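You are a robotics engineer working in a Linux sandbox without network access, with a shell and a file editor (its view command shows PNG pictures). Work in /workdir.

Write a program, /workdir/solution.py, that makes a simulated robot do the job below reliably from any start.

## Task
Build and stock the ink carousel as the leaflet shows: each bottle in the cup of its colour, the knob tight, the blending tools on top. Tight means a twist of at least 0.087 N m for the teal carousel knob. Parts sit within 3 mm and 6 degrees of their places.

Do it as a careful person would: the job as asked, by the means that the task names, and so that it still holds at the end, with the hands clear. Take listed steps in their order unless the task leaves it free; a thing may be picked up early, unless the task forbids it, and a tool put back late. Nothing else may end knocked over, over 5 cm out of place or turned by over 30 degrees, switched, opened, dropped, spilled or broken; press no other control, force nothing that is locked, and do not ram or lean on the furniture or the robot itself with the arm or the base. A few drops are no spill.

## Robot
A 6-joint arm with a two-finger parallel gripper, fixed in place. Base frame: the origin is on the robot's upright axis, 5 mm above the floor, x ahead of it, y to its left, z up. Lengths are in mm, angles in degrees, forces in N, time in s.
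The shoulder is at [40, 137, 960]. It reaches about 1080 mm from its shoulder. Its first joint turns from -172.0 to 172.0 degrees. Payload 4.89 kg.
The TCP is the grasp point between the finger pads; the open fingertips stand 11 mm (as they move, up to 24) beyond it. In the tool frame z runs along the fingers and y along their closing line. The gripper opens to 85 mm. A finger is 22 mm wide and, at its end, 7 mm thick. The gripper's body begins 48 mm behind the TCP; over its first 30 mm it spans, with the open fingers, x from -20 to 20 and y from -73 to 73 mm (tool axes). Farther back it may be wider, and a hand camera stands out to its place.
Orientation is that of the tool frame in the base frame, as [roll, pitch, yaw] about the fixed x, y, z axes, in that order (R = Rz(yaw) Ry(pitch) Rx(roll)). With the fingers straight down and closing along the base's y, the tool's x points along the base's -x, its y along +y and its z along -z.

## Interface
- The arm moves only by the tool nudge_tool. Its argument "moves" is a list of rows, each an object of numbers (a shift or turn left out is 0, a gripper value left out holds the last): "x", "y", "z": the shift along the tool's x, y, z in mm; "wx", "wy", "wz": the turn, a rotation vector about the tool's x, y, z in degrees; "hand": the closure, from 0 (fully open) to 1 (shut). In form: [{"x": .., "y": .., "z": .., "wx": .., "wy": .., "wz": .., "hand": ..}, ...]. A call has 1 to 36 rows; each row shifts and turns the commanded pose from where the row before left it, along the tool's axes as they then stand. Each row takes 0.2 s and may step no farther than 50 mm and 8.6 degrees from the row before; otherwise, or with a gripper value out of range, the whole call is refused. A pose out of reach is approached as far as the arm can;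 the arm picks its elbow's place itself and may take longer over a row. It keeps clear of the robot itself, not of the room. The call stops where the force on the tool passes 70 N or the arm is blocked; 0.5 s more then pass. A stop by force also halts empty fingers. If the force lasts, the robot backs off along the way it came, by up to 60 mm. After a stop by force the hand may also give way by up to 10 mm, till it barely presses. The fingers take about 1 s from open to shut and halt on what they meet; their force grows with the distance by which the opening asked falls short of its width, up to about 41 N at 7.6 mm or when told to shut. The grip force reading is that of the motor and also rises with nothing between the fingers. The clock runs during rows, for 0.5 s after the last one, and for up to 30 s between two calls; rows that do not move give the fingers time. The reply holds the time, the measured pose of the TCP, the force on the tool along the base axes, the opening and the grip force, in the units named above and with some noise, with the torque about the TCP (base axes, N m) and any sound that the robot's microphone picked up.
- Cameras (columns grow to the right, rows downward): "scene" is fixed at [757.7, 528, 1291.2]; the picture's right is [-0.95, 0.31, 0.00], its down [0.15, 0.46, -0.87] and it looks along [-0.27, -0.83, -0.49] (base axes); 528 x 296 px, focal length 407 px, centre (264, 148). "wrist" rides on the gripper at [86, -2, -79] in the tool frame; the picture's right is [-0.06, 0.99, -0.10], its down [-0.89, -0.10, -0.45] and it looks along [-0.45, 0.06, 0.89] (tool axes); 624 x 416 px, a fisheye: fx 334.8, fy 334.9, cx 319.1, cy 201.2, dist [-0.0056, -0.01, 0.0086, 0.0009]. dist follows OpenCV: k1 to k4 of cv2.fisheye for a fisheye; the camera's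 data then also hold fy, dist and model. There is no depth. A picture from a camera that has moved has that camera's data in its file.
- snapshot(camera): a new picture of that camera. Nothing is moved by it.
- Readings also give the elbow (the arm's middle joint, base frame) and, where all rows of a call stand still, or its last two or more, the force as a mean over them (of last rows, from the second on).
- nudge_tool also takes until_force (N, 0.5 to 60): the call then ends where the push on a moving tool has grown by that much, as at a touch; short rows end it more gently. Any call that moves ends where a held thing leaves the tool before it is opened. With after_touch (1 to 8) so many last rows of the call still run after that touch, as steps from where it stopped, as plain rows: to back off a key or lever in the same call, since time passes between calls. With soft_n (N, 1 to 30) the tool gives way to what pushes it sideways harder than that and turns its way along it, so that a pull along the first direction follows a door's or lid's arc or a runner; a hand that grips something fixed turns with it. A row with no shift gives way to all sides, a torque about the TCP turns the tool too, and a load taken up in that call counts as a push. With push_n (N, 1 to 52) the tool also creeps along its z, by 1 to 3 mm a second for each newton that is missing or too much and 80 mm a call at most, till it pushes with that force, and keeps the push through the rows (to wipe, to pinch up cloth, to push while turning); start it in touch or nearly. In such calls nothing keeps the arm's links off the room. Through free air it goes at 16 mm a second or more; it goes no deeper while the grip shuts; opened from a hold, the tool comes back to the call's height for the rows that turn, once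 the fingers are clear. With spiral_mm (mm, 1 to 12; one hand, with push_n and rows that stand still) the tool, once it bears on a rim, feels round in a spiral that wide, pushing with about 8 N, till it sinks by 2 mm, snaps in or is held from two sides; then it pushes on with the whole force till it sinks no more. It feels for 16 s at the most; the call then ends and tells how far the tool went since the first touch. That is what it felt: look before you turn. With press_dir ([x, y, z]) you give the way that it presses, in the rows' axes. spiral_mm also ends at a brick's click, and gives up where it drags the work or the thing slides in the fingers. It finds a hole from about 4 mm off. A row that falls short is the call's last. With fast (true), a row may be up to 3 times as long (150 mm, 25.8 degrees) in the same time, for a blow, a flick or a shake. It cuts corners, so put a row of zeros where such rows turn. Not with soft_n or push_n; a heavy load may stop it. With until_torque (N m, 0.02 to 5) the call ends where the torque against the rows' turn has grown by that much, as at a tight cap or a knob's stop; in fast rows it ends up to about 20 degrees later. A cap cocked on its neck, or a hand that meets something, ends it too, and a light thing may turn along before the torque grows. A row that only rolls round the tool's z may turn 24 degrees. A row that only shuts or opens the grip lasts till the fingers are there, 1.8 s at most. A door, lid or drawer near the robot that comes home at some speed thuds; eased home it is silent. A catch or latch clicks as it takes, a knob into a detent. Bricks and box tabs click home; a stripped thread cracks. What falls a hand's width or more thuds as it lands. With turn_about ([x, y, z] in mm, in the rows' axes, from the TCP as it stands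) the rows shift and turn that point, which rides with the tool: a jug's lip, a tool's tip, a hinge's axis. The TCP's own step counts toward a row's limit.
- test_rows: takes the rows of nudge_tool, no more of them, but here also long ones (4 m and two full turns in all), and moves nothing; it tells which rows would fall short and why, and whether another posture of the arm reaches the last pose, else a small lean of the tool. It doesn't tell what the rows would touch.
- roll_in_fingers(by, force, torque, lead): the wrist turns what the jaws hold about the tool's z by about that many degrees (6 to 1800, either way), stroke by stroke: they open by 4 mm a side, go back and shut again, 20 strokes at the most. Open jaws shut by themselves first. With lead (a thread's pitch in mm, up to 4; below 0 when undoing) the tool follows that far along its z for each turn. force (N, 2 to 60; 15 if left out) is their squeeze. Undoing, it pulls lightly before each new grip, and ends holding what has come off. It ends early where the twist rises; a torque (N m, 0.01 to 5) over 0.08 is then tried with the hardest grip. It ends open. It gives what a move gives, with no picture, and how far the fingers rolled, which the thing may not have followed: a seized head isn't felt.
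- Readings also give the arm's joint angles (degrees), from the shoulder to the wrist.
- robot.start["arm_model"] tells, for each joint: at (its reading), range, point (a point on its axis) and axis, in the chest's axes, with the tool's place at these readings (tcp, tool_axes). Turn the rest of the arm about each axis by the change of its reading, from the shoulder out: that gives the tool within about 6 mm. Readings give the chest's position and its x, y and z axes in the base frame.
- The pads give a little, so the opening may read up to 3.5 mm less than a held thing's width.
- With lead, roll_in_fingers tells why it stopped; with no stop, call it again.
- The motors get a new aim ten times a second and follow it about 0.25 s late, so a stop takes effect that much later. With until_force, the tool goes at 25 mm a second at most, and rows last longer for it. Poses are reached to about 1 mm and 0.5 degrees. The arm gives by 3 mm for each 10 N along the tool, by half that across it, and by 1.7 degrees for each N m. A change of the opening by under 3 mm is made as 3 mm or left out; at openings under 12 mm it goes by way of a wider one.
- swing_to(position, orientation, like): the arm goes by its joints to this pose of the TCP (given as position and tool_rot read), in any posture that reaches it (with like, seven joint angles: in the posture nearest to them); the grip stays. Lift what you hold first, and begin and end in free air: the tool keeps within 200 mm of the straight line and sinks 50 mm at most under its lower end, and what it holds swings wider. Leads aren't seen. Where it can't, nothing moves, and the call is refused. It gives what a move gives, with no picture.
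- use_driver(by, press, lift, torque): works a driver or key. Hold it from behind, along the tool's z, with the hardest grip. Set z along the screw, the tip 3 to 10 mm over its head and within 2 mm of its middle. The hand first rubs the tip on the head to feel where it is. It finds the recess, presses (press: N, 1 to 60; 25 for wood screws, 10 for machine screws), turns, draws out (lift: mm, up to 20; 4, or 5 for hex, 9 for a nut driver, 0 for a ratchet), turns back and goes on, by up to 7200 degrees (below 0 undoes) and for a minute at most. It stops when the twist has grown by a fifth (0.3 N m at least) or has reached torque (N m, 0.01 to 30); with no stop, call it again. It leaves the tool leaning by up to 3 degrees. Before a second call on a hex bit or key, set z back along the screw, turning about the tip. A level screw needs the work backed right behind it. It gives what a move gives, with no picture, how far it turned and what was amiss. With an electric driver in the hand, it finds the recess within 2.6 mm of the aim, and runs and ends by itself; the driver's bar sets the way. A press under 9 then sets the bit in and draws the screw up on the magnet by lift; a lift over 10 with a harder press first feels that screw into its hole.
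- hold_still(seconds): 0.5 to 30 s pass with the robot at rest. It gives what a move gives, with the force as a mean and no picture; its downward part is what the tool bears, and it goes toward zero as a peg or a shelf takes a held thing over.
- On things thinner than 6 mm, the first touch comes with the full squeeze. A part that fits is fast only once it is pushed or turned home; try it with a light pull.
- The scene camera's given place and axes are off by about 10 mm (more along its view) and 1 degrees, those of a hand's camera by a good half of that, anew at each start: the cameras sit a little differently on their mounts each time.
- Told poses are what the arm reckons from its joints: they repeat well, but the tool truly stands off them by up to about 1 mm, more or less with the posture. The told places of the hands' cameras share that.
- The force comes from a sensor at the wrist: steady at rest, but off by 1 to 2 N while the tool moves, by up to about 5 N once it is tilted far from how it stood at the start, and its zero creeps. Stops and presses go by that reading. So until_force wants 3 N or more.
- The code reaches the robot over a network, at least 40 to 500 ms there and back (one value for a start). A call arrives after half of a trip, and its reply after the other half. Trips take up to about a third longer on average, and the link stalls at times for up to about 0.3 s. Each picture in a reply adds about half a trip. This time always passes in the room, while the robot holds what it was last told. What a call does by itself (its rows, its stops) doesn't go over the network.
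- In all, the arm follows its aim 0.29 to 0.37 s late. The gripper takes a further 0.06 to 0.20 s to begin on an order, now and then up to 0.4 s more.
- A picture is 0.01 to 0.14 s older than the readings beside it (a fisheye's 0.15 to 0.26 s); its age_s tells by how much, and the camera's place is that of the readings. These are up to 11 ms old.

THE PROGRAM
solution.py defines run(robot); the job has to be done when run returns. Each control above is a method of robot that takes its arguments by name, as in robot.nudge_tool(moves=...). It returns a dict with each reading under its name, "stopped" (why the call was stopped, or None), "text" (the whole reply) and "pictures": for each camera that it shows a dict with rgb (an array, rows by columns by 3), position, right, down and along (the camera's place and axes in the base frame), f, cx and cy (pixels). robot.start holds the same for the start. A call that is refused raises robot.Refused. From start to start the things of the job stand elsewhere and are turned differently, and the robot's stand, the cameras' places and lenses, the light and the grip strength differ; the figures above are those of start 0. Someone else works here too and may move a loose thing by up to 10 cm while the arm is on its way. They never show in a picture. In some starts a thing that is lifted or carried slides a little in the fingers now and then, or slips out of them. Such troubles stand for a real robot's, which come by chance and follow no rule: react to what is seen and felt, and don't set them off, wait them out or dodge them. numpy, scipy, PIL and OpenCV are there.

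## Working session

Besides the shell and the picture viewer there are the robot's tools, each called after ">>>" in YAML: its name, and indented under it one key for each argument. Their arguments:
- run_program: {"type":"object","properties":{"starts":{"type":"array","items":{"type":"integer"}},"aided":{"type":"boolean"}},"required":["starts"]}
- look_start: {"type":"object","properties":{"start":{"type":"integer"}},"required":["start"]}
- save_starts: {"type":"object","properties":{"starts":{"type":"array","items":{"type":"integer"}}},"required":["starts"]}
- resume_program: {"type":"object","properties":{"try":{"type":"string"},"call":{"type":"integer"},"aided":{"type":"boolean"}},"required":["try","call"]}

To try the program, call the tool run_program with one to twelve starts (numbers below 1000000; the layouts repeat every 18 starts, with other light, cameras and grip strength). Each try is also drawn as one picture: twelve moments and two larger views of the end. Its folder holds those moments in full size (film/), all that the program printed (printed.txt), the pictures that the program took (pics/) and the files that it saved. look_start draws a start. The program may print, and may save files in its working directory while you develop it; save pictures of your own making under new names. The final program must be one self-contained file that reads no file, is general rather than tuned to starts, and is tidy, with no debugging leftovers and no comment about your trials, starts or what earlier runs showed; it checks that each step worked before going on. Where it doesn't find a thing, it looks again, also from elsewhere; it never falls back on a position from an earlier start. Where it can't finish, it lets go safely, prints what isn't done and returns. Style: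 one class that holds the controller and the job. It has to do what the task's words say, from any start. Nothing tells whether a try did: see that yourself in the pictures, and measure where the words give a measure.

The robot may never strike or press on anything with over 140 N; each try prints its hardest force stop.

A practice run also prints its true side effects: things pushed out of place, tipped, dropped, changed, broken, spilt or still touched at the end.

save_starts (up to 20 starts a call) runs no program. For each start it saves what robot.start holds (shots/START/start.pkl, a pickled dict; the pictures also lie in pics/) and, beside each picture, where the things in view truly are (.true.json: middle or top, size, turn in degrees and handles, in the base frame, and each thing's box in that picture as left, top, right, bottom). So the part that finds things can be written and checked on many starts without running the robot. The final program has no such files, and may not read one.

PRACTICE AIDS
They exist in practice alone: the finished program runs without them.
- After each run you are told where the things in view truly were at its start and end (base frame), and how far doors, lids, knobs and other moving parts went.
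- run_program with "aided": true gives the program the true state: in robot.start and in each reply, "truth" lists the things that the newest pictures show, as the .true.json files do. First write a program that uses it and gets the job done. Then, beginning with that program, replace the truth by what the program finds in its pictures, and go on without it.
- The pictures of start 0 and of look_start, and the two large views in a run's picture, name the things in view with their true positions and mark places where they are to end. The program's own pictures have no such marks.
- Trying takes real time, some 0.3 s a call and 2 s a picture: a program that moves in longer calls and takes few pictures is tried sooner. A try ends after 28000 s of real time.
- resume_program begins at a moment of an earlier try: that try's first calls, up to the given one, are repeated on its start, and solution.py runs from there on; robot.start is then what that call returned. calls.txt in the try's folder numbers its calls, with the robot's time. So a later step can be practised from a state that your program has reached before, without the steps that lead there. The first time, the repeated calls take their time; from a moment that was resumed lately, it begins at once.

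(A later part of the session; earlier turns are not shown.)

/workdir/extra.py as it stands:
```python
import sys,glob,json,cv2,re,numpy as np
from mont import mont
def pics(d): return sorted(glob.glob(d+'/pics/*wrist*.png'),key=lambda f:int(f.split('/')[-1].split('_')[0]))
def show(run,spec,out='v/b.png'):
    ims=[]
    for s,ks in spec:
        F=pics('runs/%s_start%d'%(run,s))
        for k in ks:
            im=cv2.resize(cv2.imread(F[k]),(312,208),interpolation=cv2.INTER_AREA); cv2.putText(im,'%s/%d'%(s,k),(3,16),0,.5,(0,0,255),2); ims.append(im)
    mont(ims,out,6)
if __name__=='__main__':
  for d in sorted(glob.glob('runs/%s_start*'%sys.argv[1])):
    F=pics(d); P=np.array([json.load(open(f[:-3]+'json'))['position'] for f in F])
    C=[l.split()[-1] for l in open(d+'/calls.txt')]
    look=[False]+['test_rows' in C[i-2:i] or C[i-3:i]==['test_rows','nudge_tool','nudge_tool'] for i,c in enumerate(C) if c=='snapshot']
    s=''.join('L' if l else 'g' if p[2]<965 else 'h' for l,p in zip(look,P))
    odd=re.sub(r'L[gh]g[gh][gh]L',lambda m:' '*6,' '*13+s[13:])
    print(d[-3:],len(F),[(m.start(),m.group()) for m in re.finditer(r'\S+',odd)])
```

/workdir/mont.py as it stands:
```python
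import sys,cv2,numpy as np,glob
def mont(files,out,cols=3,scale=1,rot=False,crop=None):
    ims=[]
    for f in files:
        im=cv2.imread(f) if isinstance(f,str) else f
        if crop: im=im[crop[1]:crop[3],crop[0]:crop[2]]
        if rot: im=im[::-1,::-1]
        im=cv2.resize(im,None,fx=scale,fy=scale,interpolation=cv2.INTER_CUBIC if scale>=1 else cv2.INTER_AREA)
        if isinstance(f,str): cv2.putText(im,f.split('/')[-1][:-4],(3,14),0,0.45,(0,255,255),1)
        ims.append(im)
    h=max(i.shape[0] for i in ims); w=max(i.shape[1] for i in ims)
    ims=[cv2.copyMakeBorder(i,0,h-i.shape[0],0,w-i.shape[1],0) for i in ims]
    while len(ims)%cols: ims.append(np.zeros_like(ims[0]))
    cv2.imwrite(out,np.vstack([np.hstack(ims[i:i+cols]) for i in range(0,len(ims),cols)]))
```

View /workdir/v/b.png

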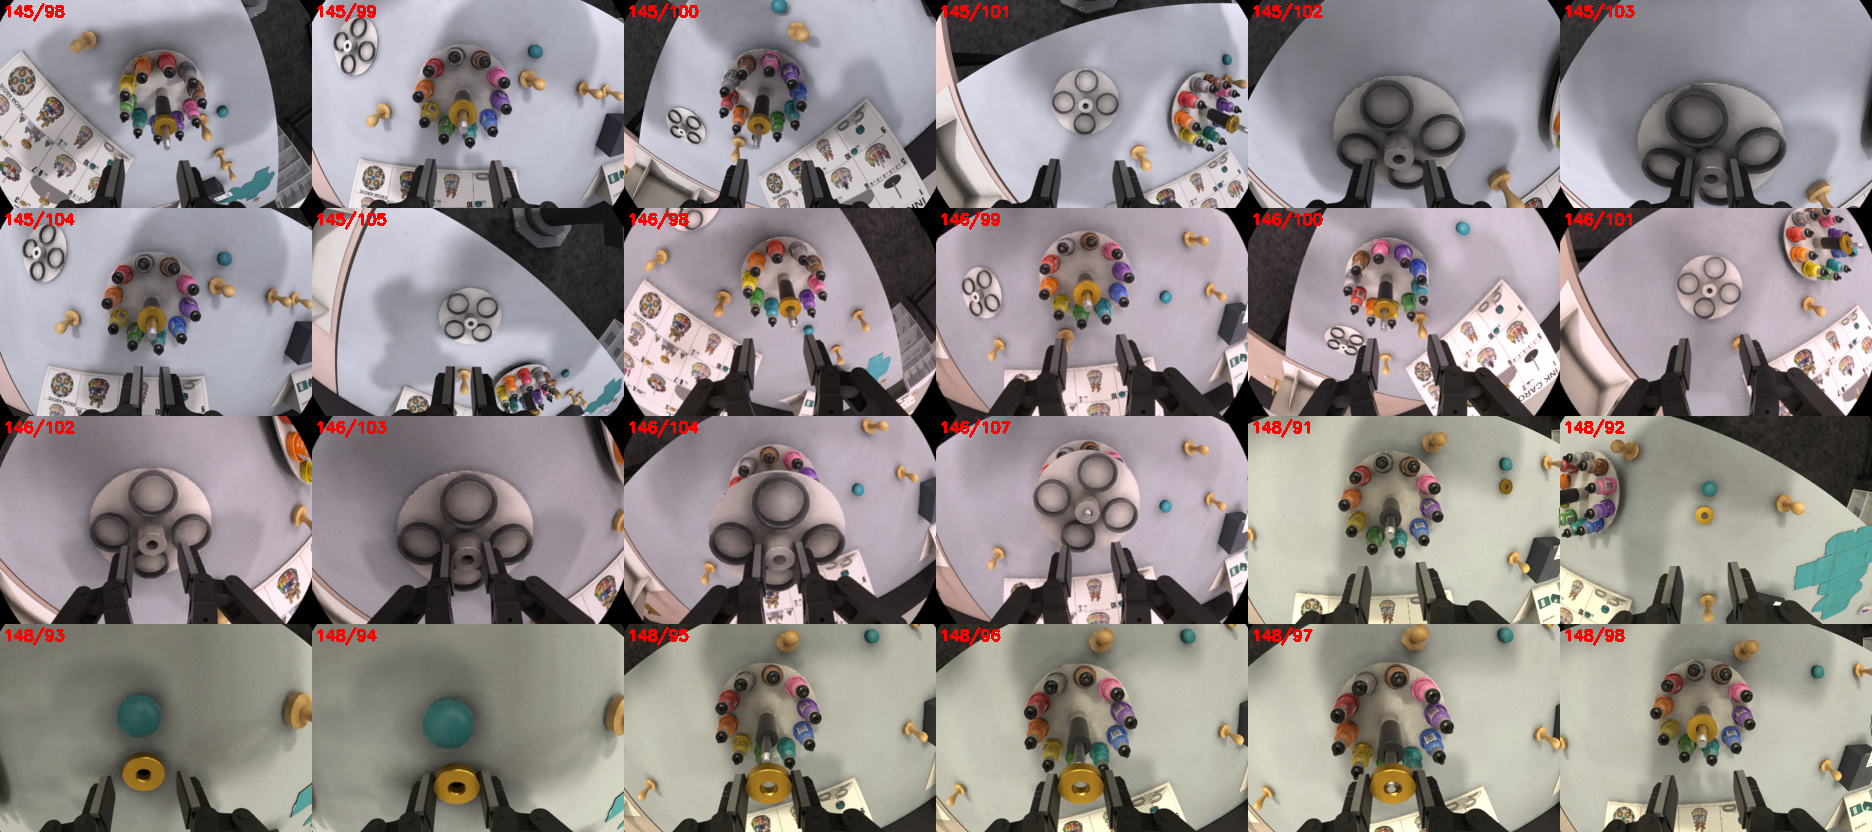

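```bash
cd /workdir && cat src/50_job.py
```

```text
    # ---------------------------------------------------------------- handling

    def settle(self, goal, rot):
        """Trims the tool's pose until the readings agree with it."""
        for _ in range(3):
            if np.linalg.norm((goal - self.position) * [1, 1, 0.3]) < 0.4:
                break
            self.move([(goal, rot)], step=10)

    def hold(self, part):
        """Notes a part's present pose as its pose in the hand."""
        self.held, self.in_hand = part, ((part.base - self.position) @ self.rot, self.rot.T @ part.rot)

    def withdraw(self):
        """Draws the empty hand straight up, clear of all parts."""
        self.move(self.way_to(self.position, self.rot)[:2], step=25)

    def let_go(self):
        self.held = None
        self.set_opening(self.opening + RELEASE_PLAY + 1)
        self.withdraw()

    def approach(self, position, rot):
        """Takes the empty hand to a pose, feeling its way down; tells whether nothing was in the way."""
        way = self.way_to(position, rot)
        return self.move(way[:-1]) and self.move(way[-1:], step=5, until_force=6)

    def take(self, part, rot, overview):
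        """Grips a part and lifts it; tells whether it is in the hand."""
        width, yaw = self.grip_width(part, rot), azimuth_of(part.rot[:, 2])
        self.set_opening(width + GRIP_PLAY)
        grip = self.grip_position(part, rot)
        above = UP * (self.surface(part)[:, 2].max() + 8 - (self.hand_points(width)[0] @ rot[2]).min() - grip[2])
        if not self.approach(grip + above, rot):
            return False
        view = self.snap()
        shift = self.refit([part], [view], self.on_table(part), (6, 4, 2, 1.3))
        merit, length = self.support(part, [view], self.others(part))
        if np.linalg.norm(shift) > 5 or length > 100 and merit < LEAST_SUPPORT:
            return False
        self.refit([part], [view, overview], self.on_table(part, 0.5), (2, 1.3, 1))
        if self.lying(part):
            rot = turn(UP * (azimuth_of(part.rot[:, 2]) - yaw)) @ rot
        grip = self.grip_position(part, rot)
        self.settle(grip + above, rot)
        self.move([(grip, rot)], step=4, until_force=5)
        if self.position[2] - grip[2] > 2.5:
            return False
        self.set_opening(width - GRIPS[part.kind][3])
        if abs(self.opening - width) > 3.5:
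            self.set_opening(width + GRIP_PLAY)
            return False
        part.base = part.base - self.rot[:, 1] * ((self.middle(part) - self.position) @ self.rot[:, 1])
        self.hold(part)
        self.gripped = Record(width=self.opening, part=placed(part, part.base), view=self.snap())
        self.move([(self.position + UP * 25, rot)], step=8)
        return self.holding()

    def holding(self):
        """Whether the fingers still have the part between them; one that has slipped out counts as lost."""
        if self.held is not None and self.opening < self.gripped.width - 4:
            self.held.lost, self.held = True, None
        return self.held is not None

    def check_hold(self, view):
        """Whether the part is still in the hand; follows it if it has slid in the fingers."""
        if self.holding():
            part, across, zero = self.held, self.rot[:, 1], np.zeros(3)
            slides = np.outer(np.arange(0, 18, 0.5), -UP)
            support = self.support(part, [view], (), slides)[0]
            mismatch = self.mismatch(part, view, slides, self.gripped.part, self.gripped.view)
            best = (support - 2.5 * mismatch).argmax()
            if best > 2 and support[best] > support[0] + 0.08 and mismatch[best] < 0.9 * mismatch[0]:
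                freedom = np.array([np.r_[UP, zero], np.r_[across / 2, zero], np.r_[np.cross(across, UP) / 2, zero],
                                    np.r_[zero, 2 * across]])
                slid = self.fit([placed(part, part.base + slides[best])], [view], freedom, (), (3, 2, 1.3, 1),
                                self.position + self.rot[:, 2] * 15)[0]
                part.base, part.rot = slid.base, slid.rot
                self.hold(part)
        return self.held is not None

    def push_clear(self, part):
        """Slides a part that can't be gripped to where it has more room; tells whether there was a way to."""
        plan = self.plan_push(part)
        if plan is not None:
            position, rot, stroke = plan
            self.failures.append((position, rot))
            self.set_opening(0)
            if self.approach(position + UP * 2, rot):
                self.move([(position, rot)], step=1, until_force=4)
                position[2] = max(position[2], self.position[2] + 0.5)
                self.move([(position, rot), (position + stroke, rot)], step=5, until_force=8)
                self.move([(self.position - unit(stroke) * 5 + UP * 3, rot)], step=5)
                part.base, part.lost = part.base + stroke, True
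            self.withdraw()
        return plan is not None

    def hover(self, seat, rot, height):
        """The tool's pose that has the held part this high above its seat."""
        base, relative = self.in_hand
        if not seat.tilt:
            rot = Rotation.align_vectors([UP], [rot @ relative[:, 2]])[0].as_matrix() @ rot
        return self.seat_place(seat, self.held.kind, rot @ relative) + UP * height - rot @ base, rot

    def bring(self, seat, rot):
        """Carries the held part to just above a seat and lines it up; tells whether that went well."""
        height = seat.entry * self.scale + 7
        arrived = self.move(self.way_to(*self.hover(seat, rot, height))[:-2], step=30)
        if not (self.check_hold(self.snap()) and arrived):
            return False
        arrived = self.move(self.way_to(*self.hover(seat, rot, height))[-2:], step=5, until_force=6)
        view = self.snap()
        if not (self.check_hold(view) and arrived):
            return False
        if seat.carrier.mounted:
            self.track_carousel([view, self.carousel_view], seat.carrier, 0.5)
            merit, length = self.support(self.top_tray(), [view], self.others(self.top_tray()))
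            if length > 150 and merit < LEAST_SUPPORT:
                return False
        self.settle(*self.hover(seat, rot, height))
        return True

    def lower(self, seat, rot, enough):
        """Lowers the held part, slowly at the end, till it rests less than `enough` above its seat.

        Where it sticks, it is raised a little and gives way to what pushes it sideways, or else feels round.
        """
        idle, aside, height, stuck_at, probes = self.steady_force(), np.zeros(3), np.inf, np.inf, []
        for _ in range(36):
            before, inside, aim = height, height < (seat.entry - 16) * self.scale, min(height, 0) - 3
            position, rot = self.hover(seat, rot, aim)
            landing = [(position + aside + UP * rest, rot) for rest in np.arange(0, min(height - aim, 10), 1.2)[::-1]]
            free = self.move(landing, step=3 if inside else 2.5, until_force=8 if inside else 4.5)
            height = self.position[2] - position[2] + aim
            if not self.holding() or free and height < -7:
                return False
            if height < enough and (not free or height > aim + 0.7):
                return True
            if before - height < 0.7:
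                position[2] = self.position[2] + 2.5
                self.move([(position + aside, rot)], step=3)
                push = (self.steady_force() - idle) * [1, 1, 0]
                pushed = np.linalg.norm(push) > 1.3
                if pushed or height < stuck_at - 3:
                    centre = aside + pushed * unit(push) * (0.6 + 0.15 * min(np.linalg.norm(push), 6))
                    stuck_at, spacing = height, 0.9 if height < seat.entry * self.scale - 4 else 1.4
                    probes = [centre] * int(pushed) + [centre + polar(spacing * ring, azimuth_of(push) + angle)
                                                       for ring in (1, 2) for angle in (0, 120, 240, 60, 180, 300)]
                if not probes or len(probes) % 6 == 0 and not self.check_hold(self.snap()):
                    return False
                aside = probes.pop(0)
                self.move([(position + aside, rot)], step=3)
        return False

    def deliver(self, seat, rot):
        """Sets the held part on a seat and lets go; tells whether it got there."""
        part = self.held
        if not self.bring(seat, rot):
            return False
        if part.kind == 'knob' and seat.carrier is self.foot:
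            done = self.catch_thread(seat, rot) and self.screw_down(seat)
        else:
            done = self.lower(seat, rot, 2.5 if seat.carrier.mounted else 6.0)
        if done:
            self.let_go()
            part.rot = self.resting(part.kind, tilt=seat.tilt, yaw=azimuth_of(part.rot[:, 2 if seat.tilt else 0])).rot
            part.base = self.seat_place(seat, part.kind, part.rot)
        return done

    def put_down(self):
        """Frees the hand after a try that failed: what it holds goes back on the table, unless that is stuck."""
        part = self.held
        if self.holding() and self.move(self.way_to(self.position, self.rot)[:2], step=5, until_force=7):
            for tilt in (0, *TOPPLED_TILTS.get(part.kind, ())[:1]):
                seat = self.free_seat(part, tilt)
                setting = self.holding() and self.plan_setting(part, self.position, self.rot, seat, self.others(part))
                if setting:
                    self.deliver(seat, setting.rot)
        if self.holding():
            drop = self.surface(part)[:, 2].min() - self.table + 3
            self.move([(self.position - UP * drop, self.rot)], step=3, until_force=5)
            self.let_go()
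            part.lost = True
        self.withdraw()

    def transfer(self, part, seat):
        """One try at moving a part to a seat; tells whether it got there, or None if the hand has no way to."""
        overview = self.inspect(part)
        plan = self.plan(part, seat)
        if plan is None:
            return None
        taking, setting = plan
        grip = self.grip_position(part, taking)
        if not self.take(part, taking, overview):
            self.failures.append((grip, taking))
        elif self.deliver(seat, setting):
            return True
        self.put_down()
        return False

    def set_aside(self, part, depth=0):
        """Moves a part to a free spot, upright if that can be done, or else moves what hems it in.

        Tells whether there was anything to try.
        """
        tilts = (0,) if self.upright(part) else (0, TOPPLED_TILTS[part.kind][0])
        mounted, part.mounted = part.mounted, False
        for tilt in tilts:
            spot = self.free_seat(part, tilt).carrier.base
            self.review(self.look_at(spot), spot)
            if self.transfer(part, self.free_seat(part, tilt)) is not None:
                return True
        part.mounted = mounted
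        blocker = depth < 2 and self.blocker(part, [self.free_seat(part, tilt) for tilt in tilts])
        if blocker and self.set_aside(blocker, depth + 1):
            return True
        return self.rise(part) < 3 and self.push_clear(part)

    # ---------------------------------------------------------------- the knob

    def twist(self):
        return self.reply['torque'][2]

    def catch_thread(self, seat, rot):
        """Starts the held knob on the post's end; tells whether the thread then holds it against a light pull."""
        pull = [{'z': -1.0}] * 5 + [STILL, STILL]
        for spiral in (0, 3, 4, 5):
            if not self.lower(seat, rot, np.inf):
                break
            if spiral:
                self.nudge([STILL] * 3, push_n=8, spiral_mm=spiral)
            self.nudge([{'wz': 8.0}] * 5, push_n=3, until_torque=0.1)
            # Easing off the push may stop the first pull by itself.
            if not (self.nudge(pull, until_force=4) or self.nudge(pull, until_force=3.5)):
                return self.holding()
            self.move([self.hover(seat, rot, seat.entry * self.scale + 7)], step=5)
            if not self.check_hold(self.snap()):
                break
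        return False

    def screw_down(self, seat):
        """Screws the held knob down from where it meets the thread; tells whether it has come tight on the small tray.

        A knob that binds higher up, or never comes tight, is unscrewed again.
        """
        knob, width, turned, centre = self.held, self.opening, 0.0, self.position[:2]
        whole = 360 * THREAD_LENGTH * self.scale / THREAD_PITCH
        while self.holding() and turned < 1.7 * whole:
            roll, idle = self.reply['joint angles'][-1], self.twist()
            row = {'wz': 8.0, 'z': 8 * THREAD_PITCH / 360}
            options = {'push_n': 3} if turned < 300 else {}
            free = self.nudge([row] * int(np.clip((165 - roll) / 8, 1, 36)), until_torque=0.06, **options)
            tight = not free and self.tighten(idle)
            turned += self.reply['joint angles'][-1] - roll
            if tight and turned > 0.6 * whole:
                print('The knob is tight at %.2f N m.' % tight)
                return True
            if tight:
                break
            self.held = None
            self.set_opening(width + 10)
            knob.base = np.r_[centre, self.seat_place(seat)[2] + max(whole - turned, 0) * THREAD_PITCH / 360]
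            knob.rot, rot = np.eye(3), pointing(self.posture(knob.base, pointing(0)).swing + 130)
            self.move([(self.grip_position(knob, rot), rot)])
            self.settle(self.grip_position(knob, rot), rot)
            self.set_opening(width - 6)
            self.hold(knob)
        for _ in range(3):
            if not self.holding() or 'come off' in self.reply['text']:
                break
            self.read(self.robot.roll_in_fingers(by=-1200, force=40, lead=-THREAD_PITCH))
        return False

    def tighten(self, idle):
        """Turns on in small steps with the hardest grip; gives the twist if the knob has come tight, else None."""
        twists = [self.twist() - idle]
        while twists[-1] < TIGHT and len(twists) < 80 and self.reply['joint angles'][-1] < 170:
            if len(twists) > 8 and max(twists[-8:]) < 0.04:
                return None
            self.nudge([{'wz': 0.6, 'hand': 1.0}])
            twists.append(self.twist() - idle)
        if twists[-1] >= TIGHT:
            return twists[-1]
        lasting = np.median(twists[-60:])
        return lasting if len(twists) >= 60 and lasting > TIGHT_ENOUGH else None

    # ---------------------------------------------------------------- the job

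    def seated(self, part):
        """Whether the part shows on its seat, from above or else from one side."""
        for aside in (0, -90, 90):
            if not self.inspect_carousel(aside):
                break
            shift = self.refit([part], [self.carousel_view], self.on_table(part))
            there = np.linalg.norm(shift) < 3.5 and self.in_place(part, self.carousel_view)
            self.reseat()
            if there:
                return True
        return False

    def install(self, part):
        """Puts a part on its seat on the carousel and sees that it is there."""
        seat = part.seat
        if part.kind == 'large tray':
            self.make_room()
        for _ in range(12):
            done = self.transfer(part, seat)
            if done is None and not self.set_aside(part):
                break
            over_seat = np.linalg.norm((part.base - self.seat_place(seat))[:2]) < 6
            if done or part.lost and over_seat and part.kind != 'knob':
                part.base, part.rot = self.seat_place(seat), turn(UP * azimuth_of(part.rot[:, 0]))
                part.mounted, part.lost = True, False
                if self.seated(part):
                    return
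                part.mounted, part.lost = False, True
            self.inspect_carousel()
        raise RuntimeError('the %s could not be put in its place' % part.name)

    def make_room(self):
        """Moves loose parts away from where the large tray will hang over them or bar the hand."""
        for part in self.others(self.foot):
            margin = 15 if part.kind in ('ring', 'knob') else 6
            needed = (self.shapes['large tray'].radius + self.shapes[part.kind].radius) * self.scale + margin
            for _ in range(4):
                if part.mounted or part.kind == 'large tray' or np.linalg.norm(part.base - self.foot.base) > needed:
                    break
                self.set_aside(part)

    def on_post(self, height, **limits):
        return self.make_seat(self.foot, UP * height, self.shapes['foot'].height - height, **limits)

    def in_cup(self, tray, index):
        count, circle, _, _, floor, rim = CUPS[tray.kind]
        return self.make_seat(tray, polar(circle, 360 * index / count, floor), rim - floor)

    def check_stock(self):
        """Looks the carousel over from three sides; a bottle or tool that has left its cup counts as lost."""
        views = self.look_round(self.middle(self.foot))
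        for tray in self.carousel():
            if tray.kind in CUPS:
                self.track_carousel(views, tray)
        for part in self.carousel():
            if part is not self.foot and part.seat.carrier is self.top_tray():
                verdicts = [self.in_place(part, view) for view in views]
                if False in verdicts and True not in verdicts:
                    part.mounted, part.lost = False, True

    def build_tier(self, steps):
        """Puts the parts on their seats in order, till a last look finds them all there."""
        for part, seat in steps:
            part.seat = seat
            self.install(part)
        for _ in range(3):
            self.check_stock()
            missing = [part for part, _ in steps if not part.mounted]
            if not missing:
                return
            for part in missing:
                self.install(part)
        raise RuntimeError('parts do not stay in their cups')

    def build(self):
        """The leaflet's steps, in their order."""
        if not self.in_posture():
            self.swing_to_front()
        self.take_stock()
        (large,), (small,), (spacer,), (knob,) = map(self.of_kind, ('large tray', 'small tray', 'spacer', 'knob'))
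        rings = sorted(self.of_kind('ring'), key=lambda ring: self.apart(ring, self.foot))
        bottles = {bottle.ink: bottle for bottle in self.of_kind('bottle')}
        self.inspect_carousel()
        self.build_tier([(rings[0], self.on_post(16)), (large, self.on_post(24.7)),
                         *[(bottles[ink], self.in_cup(large, large.cups.index(ink))) for ink in INKS],
                         (spacer, self.on_post(61)), (rings[1], self.on_post(123))])
        self.build_tier([(small, self.on_post(132)), (knob, self.on_post(160, most_pitch=5)),
                         *[(tool, self.in_cup(small, index)) for index, tool in enumerate(self.of_kind('tool'))]])

    def stand_back(self):
        """Sets down what the hand still holds and takes it well clear of everything."""
        if self.carousel():
            self.put_down()
            azimuth = max(azimuth_of(self.position), LAST_AZIMUTH + 20)
            height = self.clear_height() + 120
            way = [(np.r_[self.position[:2], max(self.position[2], height - 60)], self.rot),
                   (polar(520, azimuth, height), pointing(azimuth))]
            if self.reachable(way):
                self.move(way)

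    def run(self):
        for action in (self.build, self.stand_back):
            try:
                action()
            except Exception as trouble:
                print('Stopped:', trouble)
        missing = [part.name for part in self.parts if not part.mounted]
        if not self.carousel():
            print('Not done: nothing has been built.')
        elif missing:
            print('Not done, still to be put in place:', ', '.join(missing))
        else:
            print('The carousel is built and stocked.')


def run(robot):
    CarouselBuilder(robot).run()
```

```bash
cd /workdir && python -c "
from extra import show
show('048',[(149,[19,20,21,26,27,28]),(150,[26,28,29,30,31,35]),(150,[147,149,150,151,153,154]),(151,[47,49,50,51,53,54]),(151,[112,113,114,115,121,122]),(151,[135,137,138,140,141,145])])"
```

```text
(no output)
```

View /workdir/v/b.png

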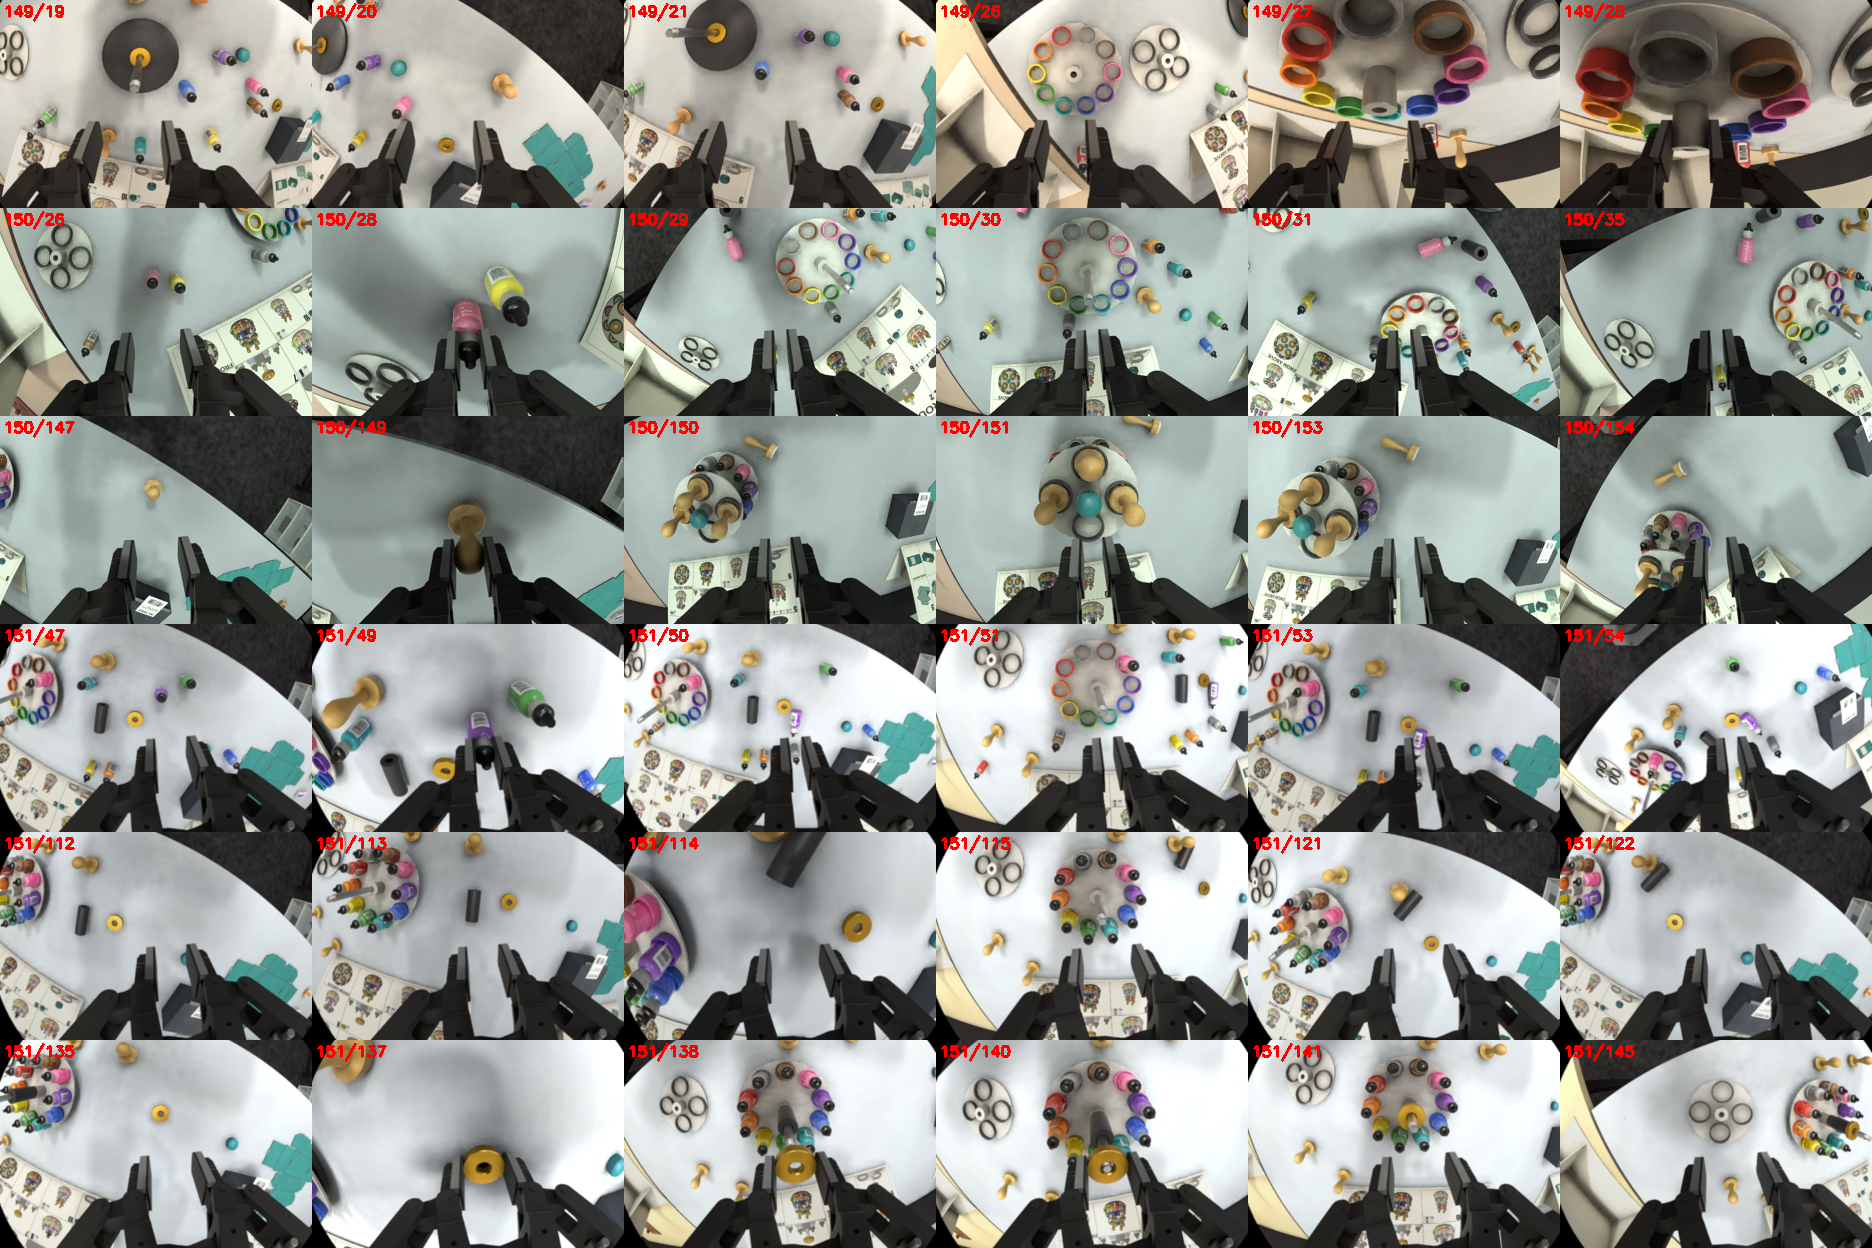

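```bash
cd /workdir && python -c "
from extra import show
show('048',[(151,[20,21,22,23,24,25,26,27,28,29,30,31,32,33,34,35,36,37])])"
```

```text
(no output)
```

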